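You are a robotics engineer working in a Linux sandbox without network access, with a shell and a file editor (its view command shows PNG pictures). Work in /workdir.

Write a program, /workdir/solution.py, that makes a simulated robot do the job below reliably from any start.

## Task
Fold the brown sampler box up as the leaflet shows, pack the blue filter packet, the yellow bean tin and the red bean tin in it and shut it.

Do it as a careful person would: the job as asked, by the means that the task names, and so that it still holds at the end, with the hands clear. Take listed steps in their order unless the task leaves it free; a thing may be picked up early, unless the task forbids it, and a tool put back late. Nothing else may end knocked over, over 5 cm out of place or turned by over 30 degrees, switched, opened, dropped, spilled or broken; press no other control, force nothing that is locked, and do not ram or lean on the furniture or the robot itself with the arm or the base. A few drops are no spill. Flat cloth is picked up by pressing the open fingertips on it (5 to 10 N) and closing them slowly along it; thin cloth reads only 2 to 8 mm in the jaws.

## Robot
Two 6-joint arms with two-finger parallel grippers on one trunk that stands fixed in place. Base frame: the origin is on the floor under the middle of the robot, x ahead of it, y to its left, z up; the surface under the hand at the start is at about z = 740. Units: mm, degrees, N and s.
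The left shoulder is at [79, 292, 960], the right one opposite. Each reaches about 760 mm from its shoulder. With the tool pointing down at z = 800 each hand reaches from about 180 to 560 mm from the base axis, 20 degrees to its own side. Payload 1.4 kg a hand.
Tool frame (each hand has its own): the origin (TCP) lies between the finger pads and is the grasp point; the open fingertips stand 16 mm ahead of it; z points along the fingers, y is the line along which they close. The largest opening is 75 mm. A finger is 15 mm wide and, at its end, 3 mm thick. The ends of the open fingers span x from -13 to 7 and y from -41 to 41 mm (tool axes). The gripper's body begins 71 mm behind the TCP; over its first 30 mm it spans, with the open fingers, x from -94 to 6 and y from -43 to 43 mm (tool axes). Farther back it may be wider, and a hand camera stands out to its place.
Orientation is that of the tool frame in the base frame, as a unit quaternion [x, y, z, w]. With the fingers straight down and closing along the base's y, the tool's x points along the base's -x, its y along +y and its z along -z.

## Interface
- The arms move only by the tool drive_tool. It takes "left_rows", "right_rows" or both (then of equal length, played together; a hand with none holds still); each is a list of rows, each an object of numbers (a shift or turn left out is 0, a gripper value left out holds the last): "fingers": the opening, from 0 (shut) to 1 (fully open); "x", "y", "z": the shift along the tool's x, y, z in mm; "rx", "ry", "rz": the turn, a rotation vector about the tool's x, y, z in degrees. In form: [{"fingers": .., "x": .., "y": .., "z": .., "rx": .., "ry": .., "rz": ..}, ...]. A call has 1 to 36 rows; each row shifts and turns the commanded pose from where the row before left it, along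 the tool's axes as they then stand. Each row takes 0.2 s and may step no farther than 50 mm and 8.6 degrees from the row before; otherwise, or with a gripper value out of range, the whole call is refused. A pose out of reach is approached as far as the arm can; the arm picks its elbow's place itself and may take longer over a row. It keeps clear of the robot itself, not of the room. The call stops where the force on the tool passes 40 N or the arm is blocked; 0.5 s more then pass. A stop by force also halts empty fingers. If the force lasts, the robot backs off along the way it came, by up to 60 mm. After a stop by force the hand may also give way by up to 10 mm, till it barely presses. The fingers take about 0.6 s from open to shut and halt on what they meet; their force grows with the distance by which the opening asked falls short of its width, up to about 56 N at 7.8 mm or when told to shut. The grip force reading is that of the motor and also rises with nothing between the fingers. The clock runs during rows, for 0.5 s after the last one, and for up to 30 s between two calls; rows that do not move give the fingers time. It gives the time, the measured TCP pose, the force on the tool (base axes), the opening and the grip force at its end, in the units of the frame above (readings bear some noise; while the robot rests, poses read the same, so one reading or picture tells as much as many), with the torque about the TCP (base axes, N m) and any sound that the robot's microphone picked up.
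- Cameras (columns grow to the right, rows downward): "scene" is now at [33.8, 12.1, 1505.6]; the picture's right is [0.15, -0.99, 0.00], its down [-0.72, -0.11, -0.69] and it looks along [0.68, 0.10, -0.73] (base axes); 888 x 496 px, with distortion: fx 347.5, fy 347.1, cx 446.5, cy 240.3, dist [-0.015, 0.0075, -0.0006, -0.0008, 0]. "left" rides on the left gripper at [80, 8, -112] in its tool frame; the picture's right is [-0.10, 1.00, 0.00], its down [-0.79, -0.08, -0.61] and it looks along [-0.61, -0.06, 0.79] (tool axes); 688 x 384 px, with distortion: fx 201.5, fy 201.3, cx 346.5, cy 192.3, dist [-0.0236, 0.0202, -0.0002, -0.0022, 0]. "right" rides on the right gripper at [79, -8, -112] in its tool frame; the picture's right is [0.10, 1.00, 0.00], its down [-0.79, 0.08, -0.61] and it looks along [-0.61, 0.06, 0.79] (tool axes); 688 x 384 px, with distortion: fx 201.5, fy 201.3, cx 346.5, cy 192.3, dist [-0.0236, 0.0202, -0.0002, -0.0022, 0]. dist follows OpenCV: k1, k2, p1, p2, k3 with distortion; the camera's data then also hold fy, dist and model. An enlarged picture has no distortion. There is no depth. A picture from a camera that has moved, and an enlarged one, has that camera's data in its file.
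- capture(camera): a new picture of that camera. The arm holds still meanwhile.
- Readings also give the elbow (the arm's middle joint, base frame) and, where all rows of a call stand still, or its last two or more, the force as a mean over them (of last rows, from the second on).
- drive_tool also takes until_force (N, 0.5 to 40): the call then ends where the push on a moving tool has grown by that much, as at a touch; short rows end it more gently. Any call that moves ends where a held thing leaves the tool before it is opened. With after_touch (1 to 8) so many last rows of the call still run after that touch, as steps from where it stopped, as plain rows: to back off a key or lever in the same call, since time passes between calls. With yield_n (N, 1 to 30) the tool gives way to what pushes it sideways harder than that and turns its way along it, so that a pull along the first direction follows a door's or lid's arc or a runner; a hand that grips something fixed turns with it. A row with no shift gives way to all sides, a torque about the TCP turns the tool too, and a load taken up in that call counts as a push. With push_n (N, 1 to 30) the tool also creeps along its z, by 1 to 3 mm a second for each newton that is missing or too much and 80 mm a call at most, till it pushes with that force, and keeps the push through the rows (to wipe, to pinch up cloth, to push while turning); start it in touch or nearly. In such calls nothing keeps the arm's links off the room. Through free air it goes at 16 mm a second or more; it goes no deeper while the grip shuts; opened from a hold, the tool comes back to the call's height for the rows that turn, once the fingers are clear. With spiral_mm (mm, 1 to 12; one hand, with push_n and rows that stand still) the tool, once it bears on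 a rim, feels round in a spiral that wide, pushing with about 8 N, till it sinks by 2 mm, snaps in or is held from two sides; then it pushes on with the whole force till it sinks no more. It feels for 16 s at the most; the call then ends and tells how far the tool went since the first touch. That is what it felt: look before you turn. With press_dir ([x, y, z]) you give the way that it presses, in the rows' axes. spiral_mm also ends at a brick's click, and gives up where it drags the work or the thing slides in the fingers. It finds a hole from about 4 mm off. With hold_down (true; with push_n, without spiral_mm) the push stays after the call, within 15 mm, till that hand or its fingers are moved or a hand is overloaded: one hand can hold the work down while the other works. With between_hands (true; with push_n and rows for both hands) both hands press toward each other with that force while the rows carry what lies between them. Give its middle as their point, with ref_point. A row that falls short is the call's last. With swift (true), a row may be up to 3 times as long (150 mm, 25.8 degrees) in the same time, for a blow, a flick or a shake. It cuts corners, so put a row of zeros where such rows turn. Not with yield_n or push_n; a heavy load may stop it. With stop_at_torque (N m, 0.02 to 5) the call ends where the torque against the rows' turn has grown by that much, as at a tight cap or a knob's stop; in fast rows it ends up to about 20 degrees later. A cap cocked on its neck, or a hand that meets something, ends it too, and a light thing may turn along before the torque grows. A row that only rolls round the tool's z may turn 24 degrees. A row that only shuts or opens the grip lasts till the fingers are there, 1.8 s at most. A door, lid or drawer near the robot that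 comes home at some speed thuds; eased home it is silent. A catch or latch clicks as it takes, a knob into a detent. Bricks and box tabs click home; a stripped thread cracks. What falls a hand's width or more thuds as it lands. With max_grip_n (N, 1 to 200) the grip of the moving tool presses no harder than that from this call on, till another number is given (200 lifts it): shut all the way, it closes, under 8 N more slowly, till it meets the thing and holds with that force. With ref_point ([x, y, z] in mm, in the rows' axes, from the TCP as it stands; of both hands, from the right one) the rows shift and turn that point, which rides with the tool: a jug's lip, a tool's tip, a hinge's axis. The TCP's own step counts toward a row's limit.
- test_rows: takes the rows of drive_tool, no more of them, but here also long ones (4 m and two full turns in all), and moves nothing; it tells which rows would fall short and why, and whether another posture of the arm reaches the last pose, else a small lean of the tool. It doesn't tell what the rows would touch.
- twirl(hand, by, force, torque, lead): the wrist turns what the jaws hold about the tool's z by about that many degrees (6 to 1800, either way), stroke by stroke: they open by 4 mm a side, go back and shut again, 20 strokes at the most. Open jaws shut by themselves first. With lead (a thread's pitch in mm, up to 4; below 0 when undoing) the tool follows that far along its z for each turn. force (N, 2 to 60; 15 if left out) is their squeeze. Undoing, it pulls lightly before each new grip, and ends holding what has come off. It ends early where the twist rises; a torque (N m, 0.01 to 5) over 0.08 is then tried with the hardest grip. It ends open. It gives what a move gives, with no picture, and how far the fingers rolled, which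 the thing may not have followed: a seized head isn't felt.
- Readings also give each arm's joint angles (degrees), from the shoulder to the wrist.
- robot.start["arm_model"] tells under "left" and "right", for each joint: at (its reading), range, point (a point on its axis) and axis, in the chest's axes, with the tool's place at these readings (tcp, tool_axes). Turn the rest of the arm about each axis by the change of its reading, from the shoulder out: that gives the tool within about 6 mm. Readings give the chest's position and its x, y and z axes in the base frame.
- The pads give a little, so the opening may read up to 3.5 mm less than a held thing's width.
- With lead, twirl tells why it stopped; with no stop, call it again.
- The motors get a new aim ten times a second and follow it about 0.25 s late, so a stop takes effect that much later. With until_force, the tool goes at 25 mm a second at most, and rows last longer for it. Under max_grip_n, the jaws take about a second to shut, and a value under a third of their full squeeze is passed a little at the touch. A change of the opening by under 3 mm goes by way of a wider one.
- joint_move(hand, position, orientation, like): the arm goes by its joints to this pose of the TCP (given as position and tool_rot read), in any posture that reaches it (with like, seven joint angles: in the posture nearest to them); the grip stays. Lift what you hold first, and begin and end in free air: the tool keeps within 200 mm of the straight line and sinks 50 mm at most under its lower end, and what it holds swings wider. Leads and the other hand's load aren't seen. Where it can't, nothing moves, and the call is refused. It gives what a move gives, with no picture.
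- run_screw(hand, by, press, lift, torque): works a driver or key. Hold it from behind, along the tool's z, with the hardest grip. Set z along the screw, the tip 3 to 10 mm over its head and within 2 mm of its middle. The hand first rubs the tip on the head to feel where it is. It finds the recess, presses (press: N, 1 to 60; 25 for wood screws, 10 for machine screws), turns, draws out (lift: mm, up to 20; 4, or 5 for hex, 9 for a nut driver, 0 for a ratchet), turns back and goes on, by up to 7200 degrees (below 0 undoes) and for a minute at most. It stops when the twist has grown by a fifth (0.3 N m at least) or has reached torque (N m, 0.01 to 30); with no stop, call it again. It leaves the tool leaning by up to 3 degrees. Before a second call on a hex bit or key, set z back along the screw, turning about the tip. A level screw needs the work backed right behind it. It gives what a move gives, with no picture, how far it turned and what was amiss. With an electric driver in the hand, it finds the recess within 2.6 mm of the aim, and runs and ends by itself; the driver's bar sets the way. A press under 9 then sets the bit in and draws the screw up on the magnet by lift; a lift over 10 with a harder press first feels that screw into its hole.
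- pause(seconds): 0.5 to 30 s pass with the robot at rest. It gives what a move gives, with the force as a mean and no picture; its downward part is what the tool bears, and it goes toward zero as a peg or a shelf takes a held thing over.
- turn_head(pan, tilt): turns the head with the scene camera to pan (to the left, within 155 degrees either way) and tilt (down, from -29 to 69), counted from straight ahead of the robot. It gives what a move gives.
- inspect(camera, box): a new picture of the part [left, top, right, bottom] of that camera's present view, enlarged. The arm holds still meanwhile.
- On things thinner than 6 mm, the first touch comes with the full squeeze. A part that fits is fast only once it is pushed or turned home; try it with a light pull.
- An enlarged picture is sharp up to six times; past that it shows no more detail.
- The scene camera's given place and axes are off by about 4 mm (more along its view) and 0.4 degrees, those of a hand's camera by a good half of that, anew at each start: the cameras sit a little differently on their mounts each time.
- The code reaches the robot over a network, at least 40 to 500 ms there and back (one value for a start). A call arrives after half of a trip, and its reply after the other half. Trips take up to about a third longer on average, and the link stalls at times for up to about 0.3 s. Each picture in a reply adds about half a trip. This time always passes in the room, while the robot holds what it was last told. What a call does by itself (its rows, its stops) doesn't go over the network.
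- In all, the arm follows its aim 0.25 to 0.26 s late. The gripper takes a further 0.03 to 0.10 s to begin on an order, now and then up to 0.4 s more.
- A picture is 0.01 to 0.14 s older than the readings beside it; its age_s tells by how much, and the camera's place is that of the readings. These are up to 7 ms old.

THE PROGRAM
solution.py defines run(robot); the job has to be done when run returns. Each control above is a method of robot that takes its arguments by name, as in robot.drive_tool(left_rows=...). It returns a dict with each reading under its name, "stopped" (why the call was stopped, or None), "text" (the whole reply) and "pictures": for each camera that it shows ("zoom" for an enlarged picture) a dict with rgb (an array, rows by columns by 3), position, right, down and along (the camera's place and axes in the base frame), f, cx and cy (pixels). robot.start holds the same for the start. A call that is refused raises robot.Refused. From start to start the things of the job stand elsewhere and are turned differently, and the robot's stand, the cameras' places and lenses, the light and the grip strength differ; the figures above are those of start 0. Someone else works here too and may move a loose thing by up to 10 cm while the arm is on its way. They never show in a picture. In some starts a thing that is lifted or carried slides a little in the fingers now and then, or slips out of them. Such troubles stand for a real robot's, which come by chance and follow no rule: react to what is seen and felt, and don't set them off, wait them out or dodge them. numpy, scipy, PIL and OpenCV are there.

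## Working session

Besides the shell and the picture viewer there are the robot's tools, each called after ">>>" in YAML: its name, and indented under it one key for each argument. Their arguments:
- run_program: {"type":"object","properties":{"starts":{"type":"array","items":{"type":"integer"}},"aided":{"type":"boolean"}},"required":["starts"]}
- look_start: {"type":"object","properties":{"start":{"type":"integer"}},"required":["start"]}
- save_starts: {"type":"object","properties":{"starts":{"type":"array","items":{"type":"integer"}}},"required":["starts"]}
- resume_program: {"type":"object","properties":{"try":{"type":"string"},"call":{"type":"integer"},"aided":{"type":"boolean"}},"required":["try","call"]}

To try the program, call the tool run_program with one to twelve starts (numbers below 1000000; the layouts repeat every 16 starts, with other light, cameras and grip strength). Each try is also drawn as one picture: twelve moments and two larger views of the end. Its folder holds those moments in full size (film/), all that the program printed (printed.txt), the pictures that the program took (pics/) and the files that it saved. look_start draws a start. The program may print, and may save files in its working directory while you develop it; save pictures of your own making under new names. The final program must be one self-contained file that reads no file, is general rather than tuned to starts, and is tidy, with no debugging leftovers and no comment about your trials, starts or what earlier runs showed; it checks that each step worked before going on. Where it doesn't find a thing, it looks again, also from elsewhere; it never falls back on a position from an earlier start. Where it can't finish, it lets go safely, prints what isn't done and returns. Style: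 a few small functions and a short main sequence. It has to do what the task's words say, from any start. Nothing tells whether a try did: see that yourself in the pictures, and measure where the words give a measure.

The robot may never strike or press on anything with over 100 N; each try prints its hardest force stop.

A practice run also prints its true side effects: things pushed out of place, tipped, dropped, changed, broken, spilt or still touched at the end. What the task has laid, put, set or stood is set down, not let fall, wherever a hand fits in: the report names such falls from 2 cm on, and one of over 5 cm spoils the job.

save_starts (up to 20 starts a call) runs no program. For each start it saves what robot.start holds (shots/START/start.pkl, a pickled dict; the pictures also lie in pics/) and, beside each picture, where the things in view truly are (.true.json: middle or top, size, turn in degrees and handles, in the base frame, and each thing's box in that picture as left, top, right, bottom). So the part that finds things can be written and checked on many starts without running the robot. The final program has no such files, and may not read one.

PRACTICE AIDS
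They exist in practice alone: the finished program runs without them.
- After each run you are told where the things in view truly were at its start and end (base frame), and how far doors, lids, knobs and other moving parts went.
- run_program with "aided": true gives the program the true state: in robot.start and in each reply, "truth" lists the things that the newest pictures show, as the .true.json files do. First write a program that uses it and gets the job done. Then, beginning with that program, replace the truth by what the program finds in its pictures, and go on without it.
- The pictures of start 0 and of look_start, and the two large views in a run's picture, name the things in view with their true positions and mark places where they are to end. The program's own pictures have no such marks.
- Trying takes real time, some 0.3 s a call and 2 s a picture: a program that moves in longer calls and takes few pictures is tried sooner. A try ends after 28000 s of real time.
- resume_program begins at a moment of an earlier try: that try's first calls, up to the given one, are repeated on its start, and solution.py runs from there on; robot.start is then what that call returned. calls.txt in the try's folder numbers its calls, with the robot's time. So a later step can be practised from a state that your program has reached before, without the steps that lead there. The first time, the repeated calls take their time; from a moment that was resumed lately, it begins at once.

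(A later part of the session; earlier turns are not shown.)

```bash
cd /workdir; cat src/b_sight.py src/b_scene.py
```

```text
# ---------------------------------------------------------------- pictures

def camera_pose(picture):
    u, _, v = np.linalg.svd(np.column_stack([picture["right"], picture["down"], picture["along"]]))
    return pose_of(u @ v, picture["position"])


def project(picture, points):
    """The pixels of points that are given in the camera's frame."""
    x, y = np.moveaxis(points[..., :2] / np.maximum(points[..., 2:], 1), -1, 0)
    if "dist" in picture:
        (k1, k2, p1, p2, k3), r2 = picture["dist"], np.minimum(x * x + y * y, 9)
        radial = 1 + r2 * (k1 + r2 * (k2 + r2 * k3))
        x, y = x * radial + 2 * p1 * x * y + p2 * (r2 + 2 * x * x), y * radial + p1 * (r2 + 2 * y * y) + 2 * p2 * x * y
    return np.stack([x * picture["f"] + picture["cx"], y * picture.get("fy", picture["f"]) + picture["cy"]], -1)


def sample(image, pixels):
    columns, rows = (np.atleast_2d(pixels[..., axis]).astype("f4") for axis in (0, 1))
    return cv2.remap(image, columns, rows, cv2.INTER_LINEAR)


def filled(shape, polygons):
    image = np.zeros(shape, "f4")
    for polygon in np.round(polygons[np.isfinite(polygons[:, 0, 0])] * 8).astype("i4"):
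        cv2.fillConvexPoly(image, polygon, 1, shift=3)
    return image


class Sight:
    """A picture, prepared for comparing it with the box and the goods. Panels whose angle is NaN are left out.

    Its tone tells how much more orange than the card a pixel is: wood has about 0.5, grey -0.5 and blue -1.
    Its hue is about 0 for the first two of these, above for red and below for yellow.
    """

    def __init__(self, picture, camera, card_tone):
        self.picture, self.eye, self.from_base = picture, camera[:3, 3], inv(camera)
        smooth = cv2.GaussianBlur(picture["rgb"].astype("f4"), (0, 0), 0.8)
        red, green, blue = np.moveaxis(np.log(smooth + 8), 2, 0)
        self.tone, self.hue = red - blue - float(card_tone), 0.55 * red + 0.45 * blue - green
        self.light = np.log(smooth.mean(2) + 20)
        self.known = 1 - cv2.dilate(cv2.erode((self.tone < -0.28).astype("f4"), np.ones((3, 3))), np.ones((9, 9)))
        wood = np.clip((self.tone - 0.1) / 0.3, 0, 1)
        self.card = (1 - 2 * wood) * self.known
        inland = 1 - cv2.dilate(wood, np.ones((3, 3)))
        self.slopes = np.dstack([*(cv2.GaussianBlur(slope, (0, 0), 0.7) / 0.1 for slope in np.gradient(wood)),
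                                 *(slope * inland / 0.03 for slope in np.gradient(self.light))])
        self.support = 0

    def from_above(self, image, xs, ys, z=TABLE):
        """An image of the picture's size, redrawn on a level grid."""
        grid = np.stack(np.meshgrid(xs, ys, [z], indexing="ij"), -1)[:, :, 0]
        return sample(image, project(self.picture, apply(self.from_base, grid)))

    def tone_of_blank(self, box):
        """The tone where the flat blank lies; its darker places may be hidden by the robot."""
        points = apply(self.from_base @ box, [(x, y, CARD) for x in range(-70, 71, 10) for y in range(-300, 180, 10)])
        tone, light = (sample(image, project(self.picture, points)) for image in (self.tone, self.light))
        return np.median(tone[light >= np.percentile(light, 97) - 0.3])

    def search(self, image, polygons, pose, reach, turns, pitch=3, contrast=1):
        """How well, and in which pose near this one, a shape's silhouette best covers the image's bright parts.

        With contrast 1 only the step across the silhouette's rim counts, with 0 only its area.
        """
        def silhouette(turned):
            rays = apply(turned, polygons) - self.eye
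            return (self.eye + rays * (z - self.eye[2]) / rays[..., 2:] - pose[:3, 3])[..., 1::-1] / pitch

        z, poses = pose[2, 3] + np.nanmin(polygons[..., 2]), [pose @ pose_of(rz(turn), 0) for turn in turns]
        half, steps = int(np.nanmax(np.abs([silhouette(turned) for turned in poses]))) + 15 // pitch, reach // pitch
        span = pitch * np.arange(-half - steps, half + steps + 1)
        view, matches = self.from_above(image, pose[0, 3] + span, pose[1, 3] + span, z), []
        for turned in poses:
            shape = filled((2 * half + 1,) * 2, silhouette(turned) + half)
            pattern = shape - contrast * cv2.blur(shape, (27 // pitch,) * 2)
            _, best, _, at = cv2.minMaxLoc(cv2.matchTemplate(view, pattern, cv2.TM_CCORR))
            matches.append((best / np.vdot(shape, pattern), shifted(turned, pitch * np.r_[at[1] - steps, at[0] - steps, 0])))
        return max(matches, key=lambda match: match[0])

    def find_box(self, box, angles, reach, turns):
        return self.search(self.card, panel_corners(panel_poses(np.eye(4), angles)), box, reach, turns)

    def find_tin(self, name, place, reach):
        """Search for the pale label in a tin's coloured lid."""
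        colour = np.clip((self.hue - np.median(self.hue)) * (3 if "red" in name else -4), 0, 1) * (self.tone > 0)
        return self.search(-colour, LABEL, self.search(-colour, LABEL, place, reach, [0])[1], 6, [0], 1)

    def find_packet(self, walls, place, reach):
        """Search for the packet's blue body, which these walls may hide in part."""
        in_sight = 1 - filled(self.tone.shape, project(self.picture, apply(self.from_base, walls)))
        blue = np.clip((-0.55 - self.tone) / 0.3, 0, 1) - np.clip((self.tone + 0.2) / 0.3, 0, 1) * in_sight
        for reach, turns, pitch in ((reach, range(-90, 90, 6), 3), (15, range(-9, 10, 3), 1), (4, range(-2, 3), 1)):
            match, place = self.search(blue, PACKET, place, reach, turns, pitch, 0)
        return match, place

    def pixels(self, box, angles, rim):
        return project(self.picture, placed(panel_poses(self.from_base @ box, angles), rim))

    def edges(self, box, angles, offsets, mask):
        """The visible rim, its pixels and normals, and how much of an edge lies at each offset from it."""
        rim, sides = visible_rim(self.from_base @ box, angles)
        ends = self.pixels(box, angles, rim)
        normals = (ends[:, 1] - ends[:, 0])[:, ::-1] * [-1, 1]
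        normals /= norm(normals, axis=1)[:, None] + 1e-9
        points = ends.mean(1)[:, None] + offsets[:, None] * normals[:, None]
        wood, light = np.einsum("pokc,pc->kpo", sample(self.slopes, points).reshape(*points.shape, 2), normals[:, ::-1])
        steep = np.maximum(wood * sides[:, None], 0) + abs(light)
        weights = sample(mask, ends.mean(1)).T * np.where(sides, 1, 0.5)[:, None]
        return rim, points, normals, (steep / (steep + 1) - 0.25) * weights

    def unexplained(self, box, angles):
        """Where the picture shows neither the robot nor a rim of the box's known panels."""
        ends = self.pixels(box, angles, visible_rim(self.from_base @ box, angles)[0])
        return cv2.polylines(self.known.copy(), ends.round().astype("i4"), False, 0, 3)

    def score(self, box, angles, mask):
        """How well the box's rims lie on edges of the picture, and its silhouette on card."""
        corners = project(self.picture, panel_corners(panel_poses(self.from_base @ box, angles)))
        return (self.edges(box, angles, np.array([-0.7, 0, 0.7]), mask)[3].max(1).sum()
                + 0.005 * np.vdot(self.card, filled(self.card.shape, corners)))

    def snap(self, state, spreads, reaches):
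        """The state, a function of some values with these spreads, whose rims lie best on the nearest edges."""
        def misses(values):
            return ((self.pixels(*state(values), rim).mean(1) - targets) * normals).sum(1)

        values, stiffness = np.zeros(len(spreads)), np.diag(1.0 / np.square(spreads))
        for reach in reaches:
            offsets = np.arange(-reach, reach + 0.1, 0.25 if reach < 5 else 1)
            rim, points, normals, strength = self.edges(*state(values), offsets, self.known)
            targets, weights = points[np.arange(len(rim)), strength.argmax(1)], np.maximum(strength.max(1), 0)
            miss, change = misses(values), 0 * values
            slopes = np.column_stack([(misses(values + step) - miss) / 0.01 for step in 0.01 * np.eye(len(values))])
            for width in max(0.5, reach / 6) * np.array([6, 3, 2, 1, 1, 1]):
                weighted = slopes.T * weights / (1 + ((miss + slopes @ change) / width) ** 2)
                change = -np.linalg.solve(weighted @ slopes + stiffness, weighted @ miss + stiffness @ values)
            values = values + change
        self.support = ((abs(miss) < 1) & (weights > 0.1)).sum() / max(100, sample(self.known, targets).sum())
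        return state(values)


# ---------------------------------------------------------------- reading the box's state

def varied(box, angles, names):
    """The box's state as a function of its shift and turn on the table and of changes of the named angles."""
    return lambda values: (box @ pose_of(rz(values[2]), [*values[:2], 0]),
                           angles | {name: angles[name] + change for name, change in zip(names, values[3:])})


def climb(score, angles, names, steps):
    """The nearby angles with the best score, sought along each named one with ever shorter steps."""
    best = score(angles)
    for step, name, sign in product(steps, names, (1, -1)):
        while (trial := score(moved := angles | {name: angles[name] + sign * step})) > best:
            angles, best = moved, trial
    return angles


def guesses(name):
    """Angles that a panel and those which move with it may have after it was worked on."""
    if name == "front wall":
        return [{name: a, "wall top": 0.45 * b, "inner wall": 0.55 * b} for a in range(0, 91, 6) for b in range(20, 181, 20)]
    if name == "inner wall":
        return [{"wall top": 0.2 * a, name: 0.8 * a} for a in range(0, 45, 2)]
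    if name == "lid":
        return [{"back wall": a, name: b} for a in range(0, 91, 10) for b in range(0, 91, 10)]
    return [{name: a} for a in np.arange(-60 if "ear" in name else 0, 110, 2)]


def unknown(names):
    """The angles that are not known once the named panels have been worked on."""
    return {key: np.nan for name in names for key in guesses(name)[0]}


def track(sight, box, last, names, reach, turn):
    """How well the box shows, its pose and its angles, given its likely state and the panels to read, parents first."""
    angles, loose = last | unknown(names), list(unknown(names))
    match, box = sight.find_box(box, angles, reach, np.arange(-turn, turn + 1, 1.5))
    box, _ = sight.snap(varied(box, angles, []), [10, 10, 3], (6, 4, 2.5))
    for name in names:
        def score(trial):
            return sight.score(box, trial, mask) - 0.15 * min(25, abs(trial[name] - last[name]))

        mask, choices = sight.unexplained(box, angles), guesses(name)
        angles = max((angles | guess for guess in choices), key=score)
        if len(choices[0]) > 1:
            angles = climb(score, angles, choices[0], (5, 5, 2.5, 2.5, 1))
    box, angles = sight.snap(varied(box, angles, loose), [3, 3, 1] + [3] * len(loose), (2.5, 1.5))
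    return min(match, sight.support), box, angles

# ---------------------------------------------------------------- calibrating the arms on the blank

ERROR_SPREAD = np.array([1, 1.5, 1.5, 3, 2, 2, 20, 20, 15, 2.3, 2.3, 2.3, 0.25, 0.25, 0.25])


def hand_camera(arm, picture, error=None):
    """Where a hand's camera really was."""
    error = arm.error if error is None else error
    return arm.true_pose(camera_pose(picture) @ inv(arm.mount), error=error) @ twist(error[9:]) @ arm.mount


def viewpoints(arm, middle, far):
    """Varied poses in free air over the table, short of `far`."""
    chance = np.random.default_rng(1)
    for _ in range(5000):
        point = middle + [-50, 10 + 60 * arm.side, 120] + chance.uniform(-1, 1, 3) * [80, 100, 50]
        heading = np.degrees(np.arctan2(*(point - arm.base)[1::-1]))
        pitch, swing, roll = chance.uniform([-40, -45, -100], [10, 45, 100])
        pose = pose_of(rz(heading) @ ry(pitch) @ rx(swing) @ ry(180) @ rz(roll), point)
        if arm.room(pose) > 10 and apply(pose, [WRIST, CAMERA])[:, 0].max() < far and apart(pose, arm.sent)[1] < 110:
            yield pose


def calibrate(arm, pictures, box):
    """Fit the arm's errors to its camera's pictures of the flat blank; gives the card's tone there, or None."""
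    def misses(error):
        return np.r_[np.ravel([untwist(arm.mount @ inv(camera) @ hand_camera(arm, picture, error) @ inv(arm.mount))
                               * [1, 1, 1, 5, 5, 5] / 0.8 for picture, camera in views]), error / ERROR_SPREAD]

    for reach in (60, 21, 6):
        tone = np.median([Sight(picture, hand_camera(arm, picture), 0).tone_of_blank(box) for picture in pictures])
        views = []
        for picture in pictures:
            sight = Sight(picture, hand_camera(arm, picture), tone)
            _, found = sight.find_box(box, FLAT, reach, np.arange(-4, 5) * reach / 24)
            found, _ = sight.snap(lambda values: (found @ twist(values), FLAT), [30, 30, 30, 5, 5, 5],
                                  np.geomspace(reach / 4 + 3, 2, 5))
            if sight.support > 0.5:
                views.append((picture, box @ inv(sight.from_base @ found)))
        arm.error = least_squares(misses, arm.error, loss="soft_l1", f_scale=2, max_nfev=12).x
    shifts = norm(misses(arm.error)[:-15].reshape(-1, 6)[:, :3], axis=1)
    return tone if (shifts < 5).sum() >= 6 else None


# ---------------------------------------------------------------- what is known of the scene

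HEAD_TURNS = ((0, 62), (20, 56), (-20, 56), (0, 69), (40, 62))


class Scene:
    """Where the box and the goods are and how far the box is folded, going by the cameras."""

    def __init__(self, bot):
        self.bot, self.head, self.wide = bot, None, None
        self.lens, self.card_tones = np.eye(4), {"scene": 0}  # the head camera's error; each camera's tone of card
        self.box, self.angles, self.goods = None, dict(FLAT), {}
        self.touched = []  # the panels that may have moved since the last look
        bot.go(**REST, step=40)
        self.search("the blank", self.find_blank)
        self.near, self.far, left = self.free_table(self.wide_view())
        self.home = on_table(max(self.near + 112, min(385, self.far - 160)), -95)
        self.second_home = on_table(max(self.near + 120, self.home[0, 3]), 35)
        self.row = min(275, left - 45)
        for hand in SIDE:
            self.learn_arm(hand)
        self.find_goods()

    def bend(self, name):
        return self.angles[name] + (self.angles["wall top"] if name == "inner wall" else 0)

    def in_box(self, point):
        return abs(apply(inv(self.box), [*point[:2], TABLE])[:2]).max() < 68

    def turn_head(self, turn):
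        if turn != self.head:
            self.bot.call("turn_head", pan=float(turn[0]), tilt=float(turn[1]))
            self.head, self.wide = turn, None

    def head_sight(self, picture):
        return Sight(picture, camera_pose(picture) @ self.lens, self.card_tones["scene"])

    def wide_view(self):
        self.wide = self.bot.call("capture", camera="scene")["pictures"]["scene"]
        return self.head_sight(self.wide)

    def close_view(self):
        """The part of the head camera's view that holds the box, enlarged."""
        wide = self.wide or self.wide_view().picture
        middle = apply(inv(camera_pose(wide)) @ self.box, [0, -70, 20])
        size = np.array([760, 425]) / norm(middle) * wide["f"]
        corner = np.clip(project(wide, middle) - size / 2, 0, wide["rgb"].shape[1::-1] - size)
        reply = self.bot.call("inspect", camera="scene", box=np.r_[corner, corner + size].astype(int).tolist())
        return self.head_sight(reply["pictures"]["zoom"])

    def search(self, what, find):
        """Turn the head from one view to the next till `find` succeeds in it."""
        for turn in HEAD_TURNS:
            self.turn_head(turn)
            if find(self.wide_view()):
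                return self.turn_head(HEAD_TURNS[0])
        raise GiveUp(f"finding {what}")

    def find_blank(self, sight):
        """Find the flat blank, and learn from it the card's tone and the head camera's true height and tilt."""
        tones = sight.from_above(sight.tone, np.arange(330, 520, 5), np.arange(-600, 280, 5))
        self.card_tones["scene"] += np.percentile(tones, 80) - 0.5
        sight = self.head_sight(sight.picture)
        match, self.box = sight.find_box(on_table(430, -130), FLAT, 330, range(0, 360, 4))
        if match < 0.6:
            return False
        self.card_tones["scene"] += sight.tone_of_blank(self.box)
        sight = self.close_view()
        _, found = sight.find_box(self.box, FLAT, 15, range(-4, 5))
        found, _ = sight.snap(lambda values: (found @ twist(values), FLAT), [20, 20, 8, 0.3, 0.3, 3], (8, 5, 3, 2))
        if sight.support < 0.4:
            return False
        self.box = on_table(*found[:2, 3], yaw_of(found))
        self.lens = self.lens @ sight.from_base @ self.box @ inv(sight.from_base @ found)
        return True

    @staticmethod
    def free_table(sight):
        """The table's near edge, the foot of the leaflet and the table's left edge."""
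        xs, ys = np.arange(160, 800, 3), np.arange(-600, 640, 3)
        light, tone = sight.from_above(sight.light, xs, ys), sight.from_above(sight.tone, xs, ys)
        rows = np.percentile(light[:, ys < 280], 30, axis=1)
        near = xs[(xs < 370) & (rows < np.median(rows[(xs > 370) & (xs < 480)]) - 0.2)].max(initial=xs[0])
        pale = cv2.erode(((tone < -0.2) & (light > np.median(light))).astype("u1"), np.ones((3, 3)))
        far = xs[(xs > 430) & (pale[:, (ys > -500) & (ys < 50)].sum(1) > 20)].min(initial=xs[-1])
        columns = np.median(tone[(xs > near + 20) & (xs < near + 250)], axis=0)
        return near, far, ys[(ys > 250) & (columns < np.median(columns[(ys > 150) & (ys < 280)]) - 0.2)].min(initial=ys[-1])

    def learn_arm(self, hand):
        def picture_from(pose):
            with suppress(Trouble):
                self.bot.go(**{hand: aim(pose, width=0)}, step=40)
            return self.bot.call("capture", camera=hand)["pictures"][hand]

        arm = self.bot.arms[hand]
        poses = viewpoints(arm, (self.box[:3, 3] + self.home[:3, 3]) / 2, self.far - 110)
        for _ in range(3):
            self.card_tones[hand] = calibrate(arm, [picture_from(pose) for pose in islice(poses, 12)], self.box)
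            self.bot.go(**{hand: REST[hand]}, step=40)
            if self.locate() < 5 and self.card_tones[hand] is not None:
                return
        raise GiveUp(f"calibrating the {hand} arm")

    def expect(self, angles):
        """Note that these panels are being worked on, and the angles that they should come to."""
        self.angles, self.touched = self.angles | angles, list(angles)

    def locate(self):
        """Follow the box while the hands are at it; gives how far it has moved, as far as that shows."""
        last = self.box
        quality, box, _ = track(self.close_view(), last, self.angles | unknown(self.touched), [], 120, 6)
        if quality > 0.35:
            self.box = box
        return apart(last, self.box)[0]

    def read_box(self, reach=30, turn=6):
        """Read the box's pose and the angles of the touched panels; tells whether the box showed."""
        quality, box, angles = track(self.close_view(), self.box, self.angles, self.touched, reach, turn)
        if quality > 0.33:
            self.box, self.angles, self.touched = box, angles, []
        return quality > 0.33

    def find_box(self, sight):
        turns = range(-60, 61, 4)
        self.box = sight.find_box(self.box, self.angles | unknown(self.touched), 240, turns)[1]
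        return self.read_box()

    def look(self):
        """Take the free hands out of the way, and see what has become of the box."""
        for hand in ("right", "left"):
            if not self.bot.arms[hand].holding:
                self.bot.park(hand)
        if not self.read_box():
            self.bot.back_off()
            self.search("the box", self.find_box)

    def look_again(self):
        self.search("the box", self.find_box)
        if not all(map(self.in_box, self.goods.values())):
            self.find_goods()

    def find_good(self, sight, name, place, reach):
        if "tin" in name:
            match, place = sight.find_tin(name, place, reach)
        else:
            panels = panel_corners(panel_poses(self.box, self.angles))
            match, place = sight.find_packet(panels[panels[..., 2].max(1) > TABLE + 20], place, reach)
        if match > 0.15:
            self.goods[name] = np.r_[place[:2, 3], yaw_of(place)]
        return match > 0.15

    def find_goods(self):
        def find(sight):
            missing[:] = [name for name in missing if not self.find_good(sight, name, on_table(480, 200), 330)]
            return not missing

        missing = list(GOODS)
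        self.search("the goods", find)

    def look_at_good(self, name):
        """See where a good is with the left hand's camera, which is over it."""
        picture = self.bot.call("capture", camera="left")["pictures"]["left"]
        sight = Sight(picture, hand_camera(self.bot.arms["left"], picture), self.card_tones["left"])
        place = raised(on_table(*self.goods[name][:2]), CARD * self.in_box(self.goods[name]))
        if not self.find_good(sight, name, place, 90):
            raise Trouble(f"the {name} is not under the hand")
```

```bash
cd /workdir; sed -n 1,380p src/c_steps.py
```

```text
# ---------------------------------------------------------------- holding and carrying the box

DOWN = (0, 0, -1)
Flap = namedtuple("Flap", "x y heading length")  # a place on a crease, the way and the length of the panel beyond it
FLAPS = {"near wall": Flap(-86.5, -55, 180, 53), "far wall": Flap(86.5, -60, 0, 53),
         "near wing": Flap(-82, -265, 180, 44.7), "far wing": Flap(82, -268, 0, 44.7),
         "lid flap": Flap(-20, -316.5, -90, 44.1), "inner wall": Flap(-45, 148, 90, 56.2)}


def crease(box, flap):
    """A frame on a crease: x along the flat panel, away from the crease, and z up."""
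    return box @ pose_of(rz(flap.heading), [flap.x, flap.y, 0])


def along(distance, angle):
    """The point (x, z) of a panel at this distance from its crease when it is bent up by the angle."""
    return np.array([distance * cos(angle), distance * sin(angle) + CARD / 2])


def astride(frame, facing, point, roll=0, offset=0, depth=0, lean=0):
    """A tool pose that closes across a crease, its camera to the side `facing` and rolled about the crease.

    The middle of the fingertips lies `offset` inside of the point (x, z) and `depth` beyond it.
    """
    out, z = np.array([cos(roll), 0, sin(roll)]), np.array([sin(roll), 0, -cos(roll)])
    return frame @ tool([point[0], 0, point[1]] - offset * out + depth * z, z, [0, facing, 0], lean)


def hover(bot, scene, hand, pose, height):
    """Go to above a pose, and make sure that the box has not been moved meanwhile."""
    bot.let_go(hand)
    bot.travel(hand, pose, height)
    if scene.locate() > 12:
        raise Trouble("the box has moved")


def press_on(bot, scene, hand, pose, press, corner=TIP):
    """Keep the box still by pressing the shut fingertips on it."""
    behind = shifted(raised(pose, 6), -85 * pose[:3, 2])
    bot.let_go(hand)
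    bot.travel(hand, shifted(behind, [-20, 50 * SIDE[hand], 0]), pose[2, 3] - TABLE + 80)
    bot.go(**{hand: [0, behind, raised(pose, 6)]}, grip=FULL_GRIP)
    bot.go(**{hand: aim(raised(pose, bot.land(hand, pose)), (0, 0, -press), corner)})
    bot.arms[hand].holding = "press"


def hold(bot, scene, hand, spot, tilt):
    """Press on a spot of the flat card, leaning away from the other hand."""
    side, corner = SIDE[hand], (7, 0, 16)
    if bot.arms[hand].holding != spot:
        press_on(bot, scene, hand, scene.box @ tool(spot, [0, -side * sin(tilt), -cos(tilt)], [0, side, 0], at=corner),
                 20, corner)
        bot.arms[hand].holding = spot


def hold_front(bot, scene):
    """Keep the box still by clamping its finished front wall in the left hand."""
    def pose():
        return astride(crease(scene.box, Flap(35, 91.5, 90, 53)), 1, (-3.5, 20), lean=-15)

    if bot.arms["left"].holding == "clamp":
        return
    hover(bot, scene, "left", pose(), 90)
    bot.go(left=[aim(raised(pose(), 50), width=35), pose(), 0], grip=FULL_GRIP)
    if not 5 < bot.width("left") < 13:
        raise Trouble("the front wall is not in the fingers")
    bot.go(left=aim(pose(), (0, 0, -19)))
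    bot.arms["left"].holding = "clamp"


def slide(bot, scene, hand, place):
    """Take the box, which is clamped in the hand, to another place on the table."""
    grip, (far, angle) = inv(scene.box) @ bot.goal(hand), apart(scene.box, place)
    bot.go(**{hand: [box @ grip for box in between(scene.box, place, int(max(far / 15, angle / 3)) + 1)]}, step=40)
    scene.box = place


def stands_at(scene, place):
    far, angle = apart(scene.box, place)
    return far < 20 and angle < 6


# ---------------------------------------------------------------- walls, wings and flap

def best_facing(arm, poses):
    """The side for the camera that leaves most room for the poses which `poses(facing)` gives."""
    return max((1, -1), key=lambda facing: min(arm.room(arm.within_reach(pose)) for pose in poses(facing)))


def pinch(bot, scene, name, flap, tilt):
    """Start a flat panel on its way up: nip its edge against a finger pressed on the card, and roll the hand."""
    hand, press, angle = "left" if name == "inner wall" else "right", (0, 0, -20), scene.bend(name)
    edge, most = along(flap.length, angle), 30 if angle < 3 else 35

    def start(facing):
        return astride(crease(scene.box, flap), facing, (edge[0] + 7, 0), -2.2 + tilt * (angle < 3), 37.5)

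    bot.park(OTHER[hand])
    facing = best_facing(bot.arms[hand], lambda f: [astride(crease(scene.box, flap), f, (u, 0), roll)
                                                    for u, roll in ((25, 0), (10, 35))])
    hover(bot, scene, hand, start(facing), 70)
    scene.expect({name: scene.angles[name] + 8})
    pose, frame = start(facing), crease(scene.box, flap)
    bot.go(**{hand: [aim(raised(pose, edge[1] + 25), width=75), raised(pose, 7)]}, grip=FULL_GRIP)
    bot.go(**{hand: aim(raised(pose, bot.land(hand, pose)), press)})
    bot.go(**{hand: flap.length - 8}, grip=12)
    finger = np.array([0, -facing * (bot.width(hand) / 2 + 2), 16])
    pivot = apply(inv(frame) @ bot.pose(hand), finger)[[0, 2]]
    inside, rise, way = edge[0] - bot.width(hand) - 2, max(0, edge[1] - 2.5), []
    for roll in np.linspace(0, most, int(np.ceil(most / 8)) + 1)[1:]:
        pad = np.array([inside - rise * sin(roll), CARD / 2 + rise * cos(roll)])
        ahead = pad @ [cos(roll), sin(roll)]
        gap = np.sqrt(max(0, ahead ** 2 - pad @ pad + flap.length ** 2)) - ahead
        way.append(aim(astride(frame, facing, pivot, roll, -gap / 2 - 1), press, finger))
    bot.go(**{hand: way}, grip=12, turn=8.4)
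    away = [aim(astride(frame, facing, pivot, most, -gap / 2), (0, 0, -6), finger, bot.width(hand) + 5),
            aim(astride(frame, facing, pivot + [-4, 8], most, -39), width=75),
            astride(frame, facing, pivot + [-4, 14], 15, -39), astride(frame, facing, pivot + [0, 70], 0, -25)]
    bot.go(**{hand: away}, grip=FULL_GRIP)
    scene.look()
    scene.angles[name] = min(scene.angles[name], most + 1)  # far panels look much the same from 25 to 45 degrees


def loosen(bot, scene, name, flap, angle=23):
    tilts = cycle((0, 0, 0, -1, 1, -2, 0, 2))
    repeat(bot, scene, f"lifting the {name}", lambda: scene.bend(name) > angle,
           lambda: pinch(bot, scene, name, flap, next(tilts)), 16)


def clamp(bot, scene, name, flap, facing):
    """Take a loosened panel by its edge and turn it upright."""
    hand, angle = "right", scene.bend(name)

    def gap(a):
        return (depth * sin(90 - tilt - a) + CARD) / cos(90 - tilt - a)

    def pose(a, deep):
        return astride(crease(scene.box, flap), facing, along(flap.length, a), -tilt, gap(a) / 2, deep)

    for tilt in np.minimum(np.clip(70 - angle, -20, 15), (15, 10, 5)):
        depth = min(24, (along(flap.length, angle)[1] - 4) / cos(tilt))
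        if bot.arms[hand].room(pose(angle, depth)) > 0:
            break
    bot.park("left")
    hover(bot, scene, hand, pose(angle, depth), 80)
    scene.expect({name: max(angle, 45)})
    bot.go(right=[aim(pose(angle, -8), width=abs(gap(angle)) + 24), pose(angle, depth)], grip=FULL_GRIP)
    bot.go(right=0, grip=25)
    upright = astride(crease(scene.box, flap), facing, along(flap.length, 90) + [0, 3], depth=depth)
    bot.go(right=[raised(pose(a, depth), 2) for a in np.linspace(angle, 90 - tilt, 4)[1:]] + [upright], step=8)
    bot.go(right=0, grip=FULL_GRIP)
    if bot.width(hand) < 1.2:
        raise Trouble(f"the {name} is not in the fingers")


def bring_home(bot, scene):
    """Take the blank by a side wall to where both hands can work on it; the wall nudges it as it springs back."""
    arm, name = bot.arms["right"], "near wall" if scene.box[0, 3] > 350 else "far wall"
    place = shifted(scene.home, [18 * np.sign(FLAPS[name].x), 0, 0])

    def room(flap, facing):
        return min(arm.room(astride(crease(box, flap), facing, (u, z), roll))
                   for box, u, z, roll in ((scene.box, 35, 10, -15), (scene.box, 10, 0, 35), (place, 0, 30, 0)))

    flap, facing = max(((FLAPS[name]._replace(y=y), facing) for y in (-55, -25, 25, 55) for facing in (1, -1)),
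                       key=lambda choice: min(room(*choice), 12))
    loosen(bot, scene, name, flap)
    clamp(bot, scene, name, flap, facing)
    slide(bot, scene, "right", place)
    bot.go(right=[raised(bot.goal("right"), -3), 45, 45, raised(bot.goal("right"), 60)])
    scene.box = scene.home
    scene.look()


def overbend(bot, scene, flap, facing, spot, most, press, dwell):
    """Bend the clamped panel far past upright and keep it there for a while, so that it springs back to upright."""
    frame, opening = crease(scene.box, flap), 28
    reach, finger = flap.length - 15, (0, -facing * opening / 2, 16)

    def push(angle, inward=0, down=0):
        face = along(reach, angle) + CARD / 2 * np.array([sin(angle), -cos(angle)])
        return aim(astride(frame, facing, face, 0, opening / 2), frame[:3, :3] @ [-inward, 0, -down], finger)

    hold(bot, scene, "left", spot, 35)
    bot.go(right=aim(astride(frame, facing, along(reach, 90)), width=opening), grip=FULL_GRIP)
    bot.go(right=[push(110, 5, 1), push(130, 4.5, 3), push(148, 4, 5), push(most, press / 3.5, press)], step=8)
    if dwell:
        bot.call("pause", seconds=dwell)
    bot.go(right=[push(angle) for angle in np.linspace(most, 100, 4)[1:]]
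           + [astride(frame, facing, along(reach + rise, 90)) for rise in (0, 60)], step=20)
    bot.let_go("left")
    scene.look()


def fold_wall(bot, scene, name, spot, most, press):
    """Fold a side wall up; its ears splay as they meet the card below."""
    loosen(bot, scene, name, FLAPS[name])
    clamp(bot, scene, name, FLAPS[name], 1)
    slide(bot, scene, "right", shifted(scene.home, [-8 * (name == "near wall"), 0, 0]))
    bot.go(right=raised(bot.goal("right"), -3))
    scene.expect({name: 90, name.replace("wall", "front ear"): -20, name.replace("wall", "back ear"): -20})
    overbend(bot, scene, FLAPS[name], 1, spot, most, press, press)


def fold_flap(bot, scene, name, facing, spot, most, dwell):
    """Fold a wing or the flap of the lid up; a second fold is milder, since it adds to the first."""
    most -= 10 * (scene.bend(name) > 75)
    loosen(bot, scene, name, FLAPS[name])
    clamp(bot, scene, name, FLAPS[name], facing)
    bot.go(right=raised(bot.goal("right"), -3))
    scene.locate()
    scene.expect({name: most - 80})
    overbend(bot, scene, FLAPS[name], facing, spot, most, 6, dwell)


# ---------------------------------------------------------------- ears and front wall

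# The hand, the signs of the ear's corner, whether its camera is toward the ear's tip, the least and the most
# that it turns with the ear, and its lean.
Ear = namedtuple("Ear", "hand sx sy facing least most lean")
EARS = {"far front ear": Ear("left", 1, 1, 1, -10, 120, -12), "near front ear": Ear("left", -1, 1, -1, 28, 105, 0),
        "near back ear": Ear("right", -1, -1, -1, 10, 105, -15), "far back ear": Ear("right", 1, -1, 1, -10, 120, 0)}


def at_ear(scene, ear, angle, width=None, z=25, force=0, radius=50):
    """A waypoint with the fingers astride an ear that is bent inward by the angle."""
    def way(angle):
        return np.array([-ear.sx * sin(angle), ear.sy * cos(angle), 0])

    pose = tool([ear.sx * 86.5, ear.sy * 88.2, z] + radius * way(angle), DOWN,
                ear.facing * way(np.clip(angle - 5, ear.least, ear.most)), ear.lean)
    return aim(scene.box @ pose, scene.box[:3, :3] @ way(angle + 90) * force, width=width)


def turn_ear(bot, scene, name):
    """Swing an ear far inward between the open fingers. Drawing a front ear down rights its side wall."""
    ear, start = EARS[name], scene.bend(name)
    hand, wall, splayed = ear.hand, "far wall" if ear.sx > 0 else "near wall", start < ear.least - 50
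    at = partial(at_ear, scene, ear._replace(facing=1, least=-10, most=20, lean=0) if splayed else ear)
    if hand == "left":
        hold(bot, scene, "right", (0, -50, 3), 38)
    else:
        hold_front(bot, scene)
    hover(bot, scene, hand, at(start).pose, 95)
    scene.expect({wall: scene.angles[wall], name: 10 if splayed else 88})
    bot.go(**{hand: [at(start, 38, 75), at(start)]}, step=20, grip=FULL_GRIP)
    if splayed:
        bot.go(**{hand: [at(-10), at(15), at(40, 24), at(60), at(35, 38), at(20), at(20, None, 95)]}, step=20)
        return scene.look()
    swing = [at(angle, width, force=1.5)
             for angle, width in ((15, None), (35, None), (55, 20), (75, 12), (95, 12), (115, None)) if angle > start]
    swing += ([at(132, 17, 28, 2, 55), at(147, None, 32, 2.3, 62)] if ear.sx > 0 else
              [at(132, 16, 25, 2.5, 51), at(152, None, 25, 3, 52)])
    bot.go(**{hand: swing}, step=12)
    bot.call("pause", seconds=12)
    bot.go(**{hand: [at(130, None, 28, 0, 54), at(110, None, 32, 0, 48), at(93, None, 36, 0, 45)]}, step=20)
    if "front" in name:
        bot.go(**{hand: 0}, grip=8)
        bot.go(**{hand: at(93, None, 18, 0, 45)}, step=6)
    bot.go(**{hand: [20, 20, at(93, None, 95)]}, grip=FULL_GRIP)
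    scene.look()


FRONT = Flap(0, 91.5, 90, 53)


def jaws(frame, point, tilt, width, finger, force=(0, 0)):
    """A waypoint of the left hand at the front wall, with its outer (1) or inner (-1) fingertip at the point."""
    return aim(astride(frame, 1, point, -tilt, finger * width / 2, lean=-15), frame[:3, :3] @ [force[0], 0, force[1]],
               width=width)


def over_front(scene, offset, tilt):
    """The front wall's crease, corrected for a hand with this tilt by the height at which it felt the table."""
    return raised(crease(scene.box, FRONT), 0.35 * offset - 2.6 * min(1, tilt / 35))


def under_front(frame, radius, angle, width):
    """A waypoint with the back of the upper fingertip against the outer face of the rising front."""
    return aim(astride(frame, 1, along(radius, angle), -50, -width / 2 - 3, lean=-15), width=width)


def on_inner_wall(scene, offset, *stations):
    """A way for the inner fingertip on the inner wall, while the outer one backs the upright front wall.

    Each station gives the bends of wall top and inner wall, the fingertip's distance from the crease between
    them, the hand's tilt, the outer finger's gap, and the force outward and upward.
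    """
    def toward(angle):
        return np.array([-sin(angle), cos(angle)])

    way = []
    for top, inner, distance, tilt, gap, *force in np.vstack([np.linspace(a, b, 4)[1:]
                                                              for a, b in zip(stations, stations[1:])]):
        point = [gap, 54.4] + 7 * toward(top) + distance * toward(top + inner) + CARD / 2 * toward(top + inner - 90)
        width = max(19, (gap + CARD / 2 - point[0]) / cos(tilt))
        way.append(jaws(over_front(scene, offset, tilt), point, tilt, 3.4 * round(width / 3.4), -1, force))
    return way


def raise_front(bot, scene, offset):
    """Get under the loosened inner wall and raise the front wall with it."""
    under, angle = partial(under_front, raised(crease(scene.box, FRONT), offset)), scene.bend("inner wall")
    radius = 53.5 + 53.4 * cos(angle) - (53.4 * sin(angle) - 8) / 1.5
    bot.go(left=[under(120, 3.3, 0), under(radius + 2, 4, 0), under(radius + 1, 12, 0), under(radius, 22, 0),
                 under(radius, 34, 0)], step=8)
    if bot.miss("left") > 10:
        raise Trouble("the fingers did not get under the inner wall")
    bot.go(left=[under(radius, 48, 0), *(under(radius, a, 20.4) for a in (62, 76, 88)),
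                 under(radius - 1, 72, 20.4), under(radius - 4, 58, 20.4)], step=12)


def start_top(bot, scene, offset):
    """Push the front wall upright by the root of the inner wall, and start the wall top over."""
    bot.go(left=[under_front(over_front(scene, offset, 50), 67.5, angle, 20.4) for angle in (52, 66, 80, 94)], step=12)
    bot.go(left=on_inner_wall(scene, offset, (8, 20, 6, 48, 0.5, -2.2, -2), (30, 26, 6, 48, 0.5, -8, -7.5),
                              (55, 28, 6, 48, 1, -5, -12)), step=4)


def raise_front_again(bot, scene, offset):
    """Push a front wall that has sprung back upright again, by its outer face."""
    frame, start = over_front(scene, offset, 40), min(scene.angles["front wall"], 60) - 14
    way = [jaws(frame, along(52, angle), 40, 26, 1, (-2 * (angle > start), 0)) for angle in np.linspace(start, 86, 5)]
    bot.go(left=[raised(way[0].pose, 20)] + way, step=8)
    bot.go(left=jaws(frame, (3, 55), 40, 26, 1, (-2, 0)), step=4)


def close_front(bot, scene, offset):
    """Roll the wall top and the inner wall over the ears, and squeeze till the tabs click into their slots."""
    def astride_wall(z, width, gap=0, push=0):
        return jaws(over_front(scene, offset, 0), (1.4 + gap, z), 0, max(width or 0, 9.8), 1, (0, -push))._replace(width=width)

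    bot.go(left=on_inner_wall(scene, offset, (55, 28, 6, 48, 1, -5, -12), (90, 32, 6, 48, 1, 0, -12)), step=4)
    bot.go(left=on_inner_wall(scene, offset, (90, 32, 6, 48, 1, 0, -12), (92, 35, 18, 26, 2, 0, -6),
                              (92, 40, 30, 12, 2, 0, -3), (92, 46, 43, 0, 2, 0, -1.3)), step=5)
    bot.go(left=[astride_wall(z, width, 1.1) for z, width in ((19, 35), (17, 31), (15, 27), (15, 23))]
           + [astride_wall(z, width, 0.6) for z, width in ((16, 19), (17, 15), (17, 11))])
    if bot.miss("left") > 14:
        raise Trouble("the inner wall does not go down")
    bot.go(left=[astride_wall(17, 0), 0, 0])
    for z, push, grip in ((14, 6, 6), (11, 16, 12)):
        if bot.clicks < 2:
            bot.go(left=astride_wall(z, None, 0, push), grip=grip)
    bot.go(left=[28, 28, astride_wall(22, None), 45, jaws(crease(scene.box, FRONT), (22, 95), 0, 45, 1)],
           step=15, grip=FULL_GRIP)


def roll_front(bot, scene):
    """Fold the front wall up and roll it over, starting from whatever state it is in."""
    def beyond():
        return jaws(crease(scene.box, FRONT), (124, 0), 50, 6, 1).pose

    hold(bot, scene, "right", (0, -50, 3), 38)
    hover(bot, scene, "left", beyond(), 100)
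    scene.expect({"front wall": scene.angles["front wall"]})
    bot.go(left=[aim(raised(beyond(), 40), width=0), raised(beyond(), 5)], grip=FULL_GRIP)
    offset, bot.clicks = bot.land("left", beyond()), 0
    if scene.angles["front wall"] < 20:
        raise_front(bot, scene, offset)
    (start_top if scene.bend("inner wall") < 65 else raise_front_again)(bot, scene, offset)
    close_front(bot, scene, offset)
    scene.expect({"front wall": 90})
    scene.look()


def press_front(bot, scene):
    """Press on the top of a front wall that stands but has not clicked."""
    scene.expect({"front wall": 90})
    press_on(bot, scene, "left", astride(crease(scene.box, FRONT), 1, (-6, 56), lean=-15), 22)
    bot.let_go("left")
    scene.look()


def lock_front(bot, scene):
    if not front_stands(scene):
        roll_front(bot, scene)
    if front_stands(scene) and bot.clicks < 2:
        press_front(bot, scene)
```

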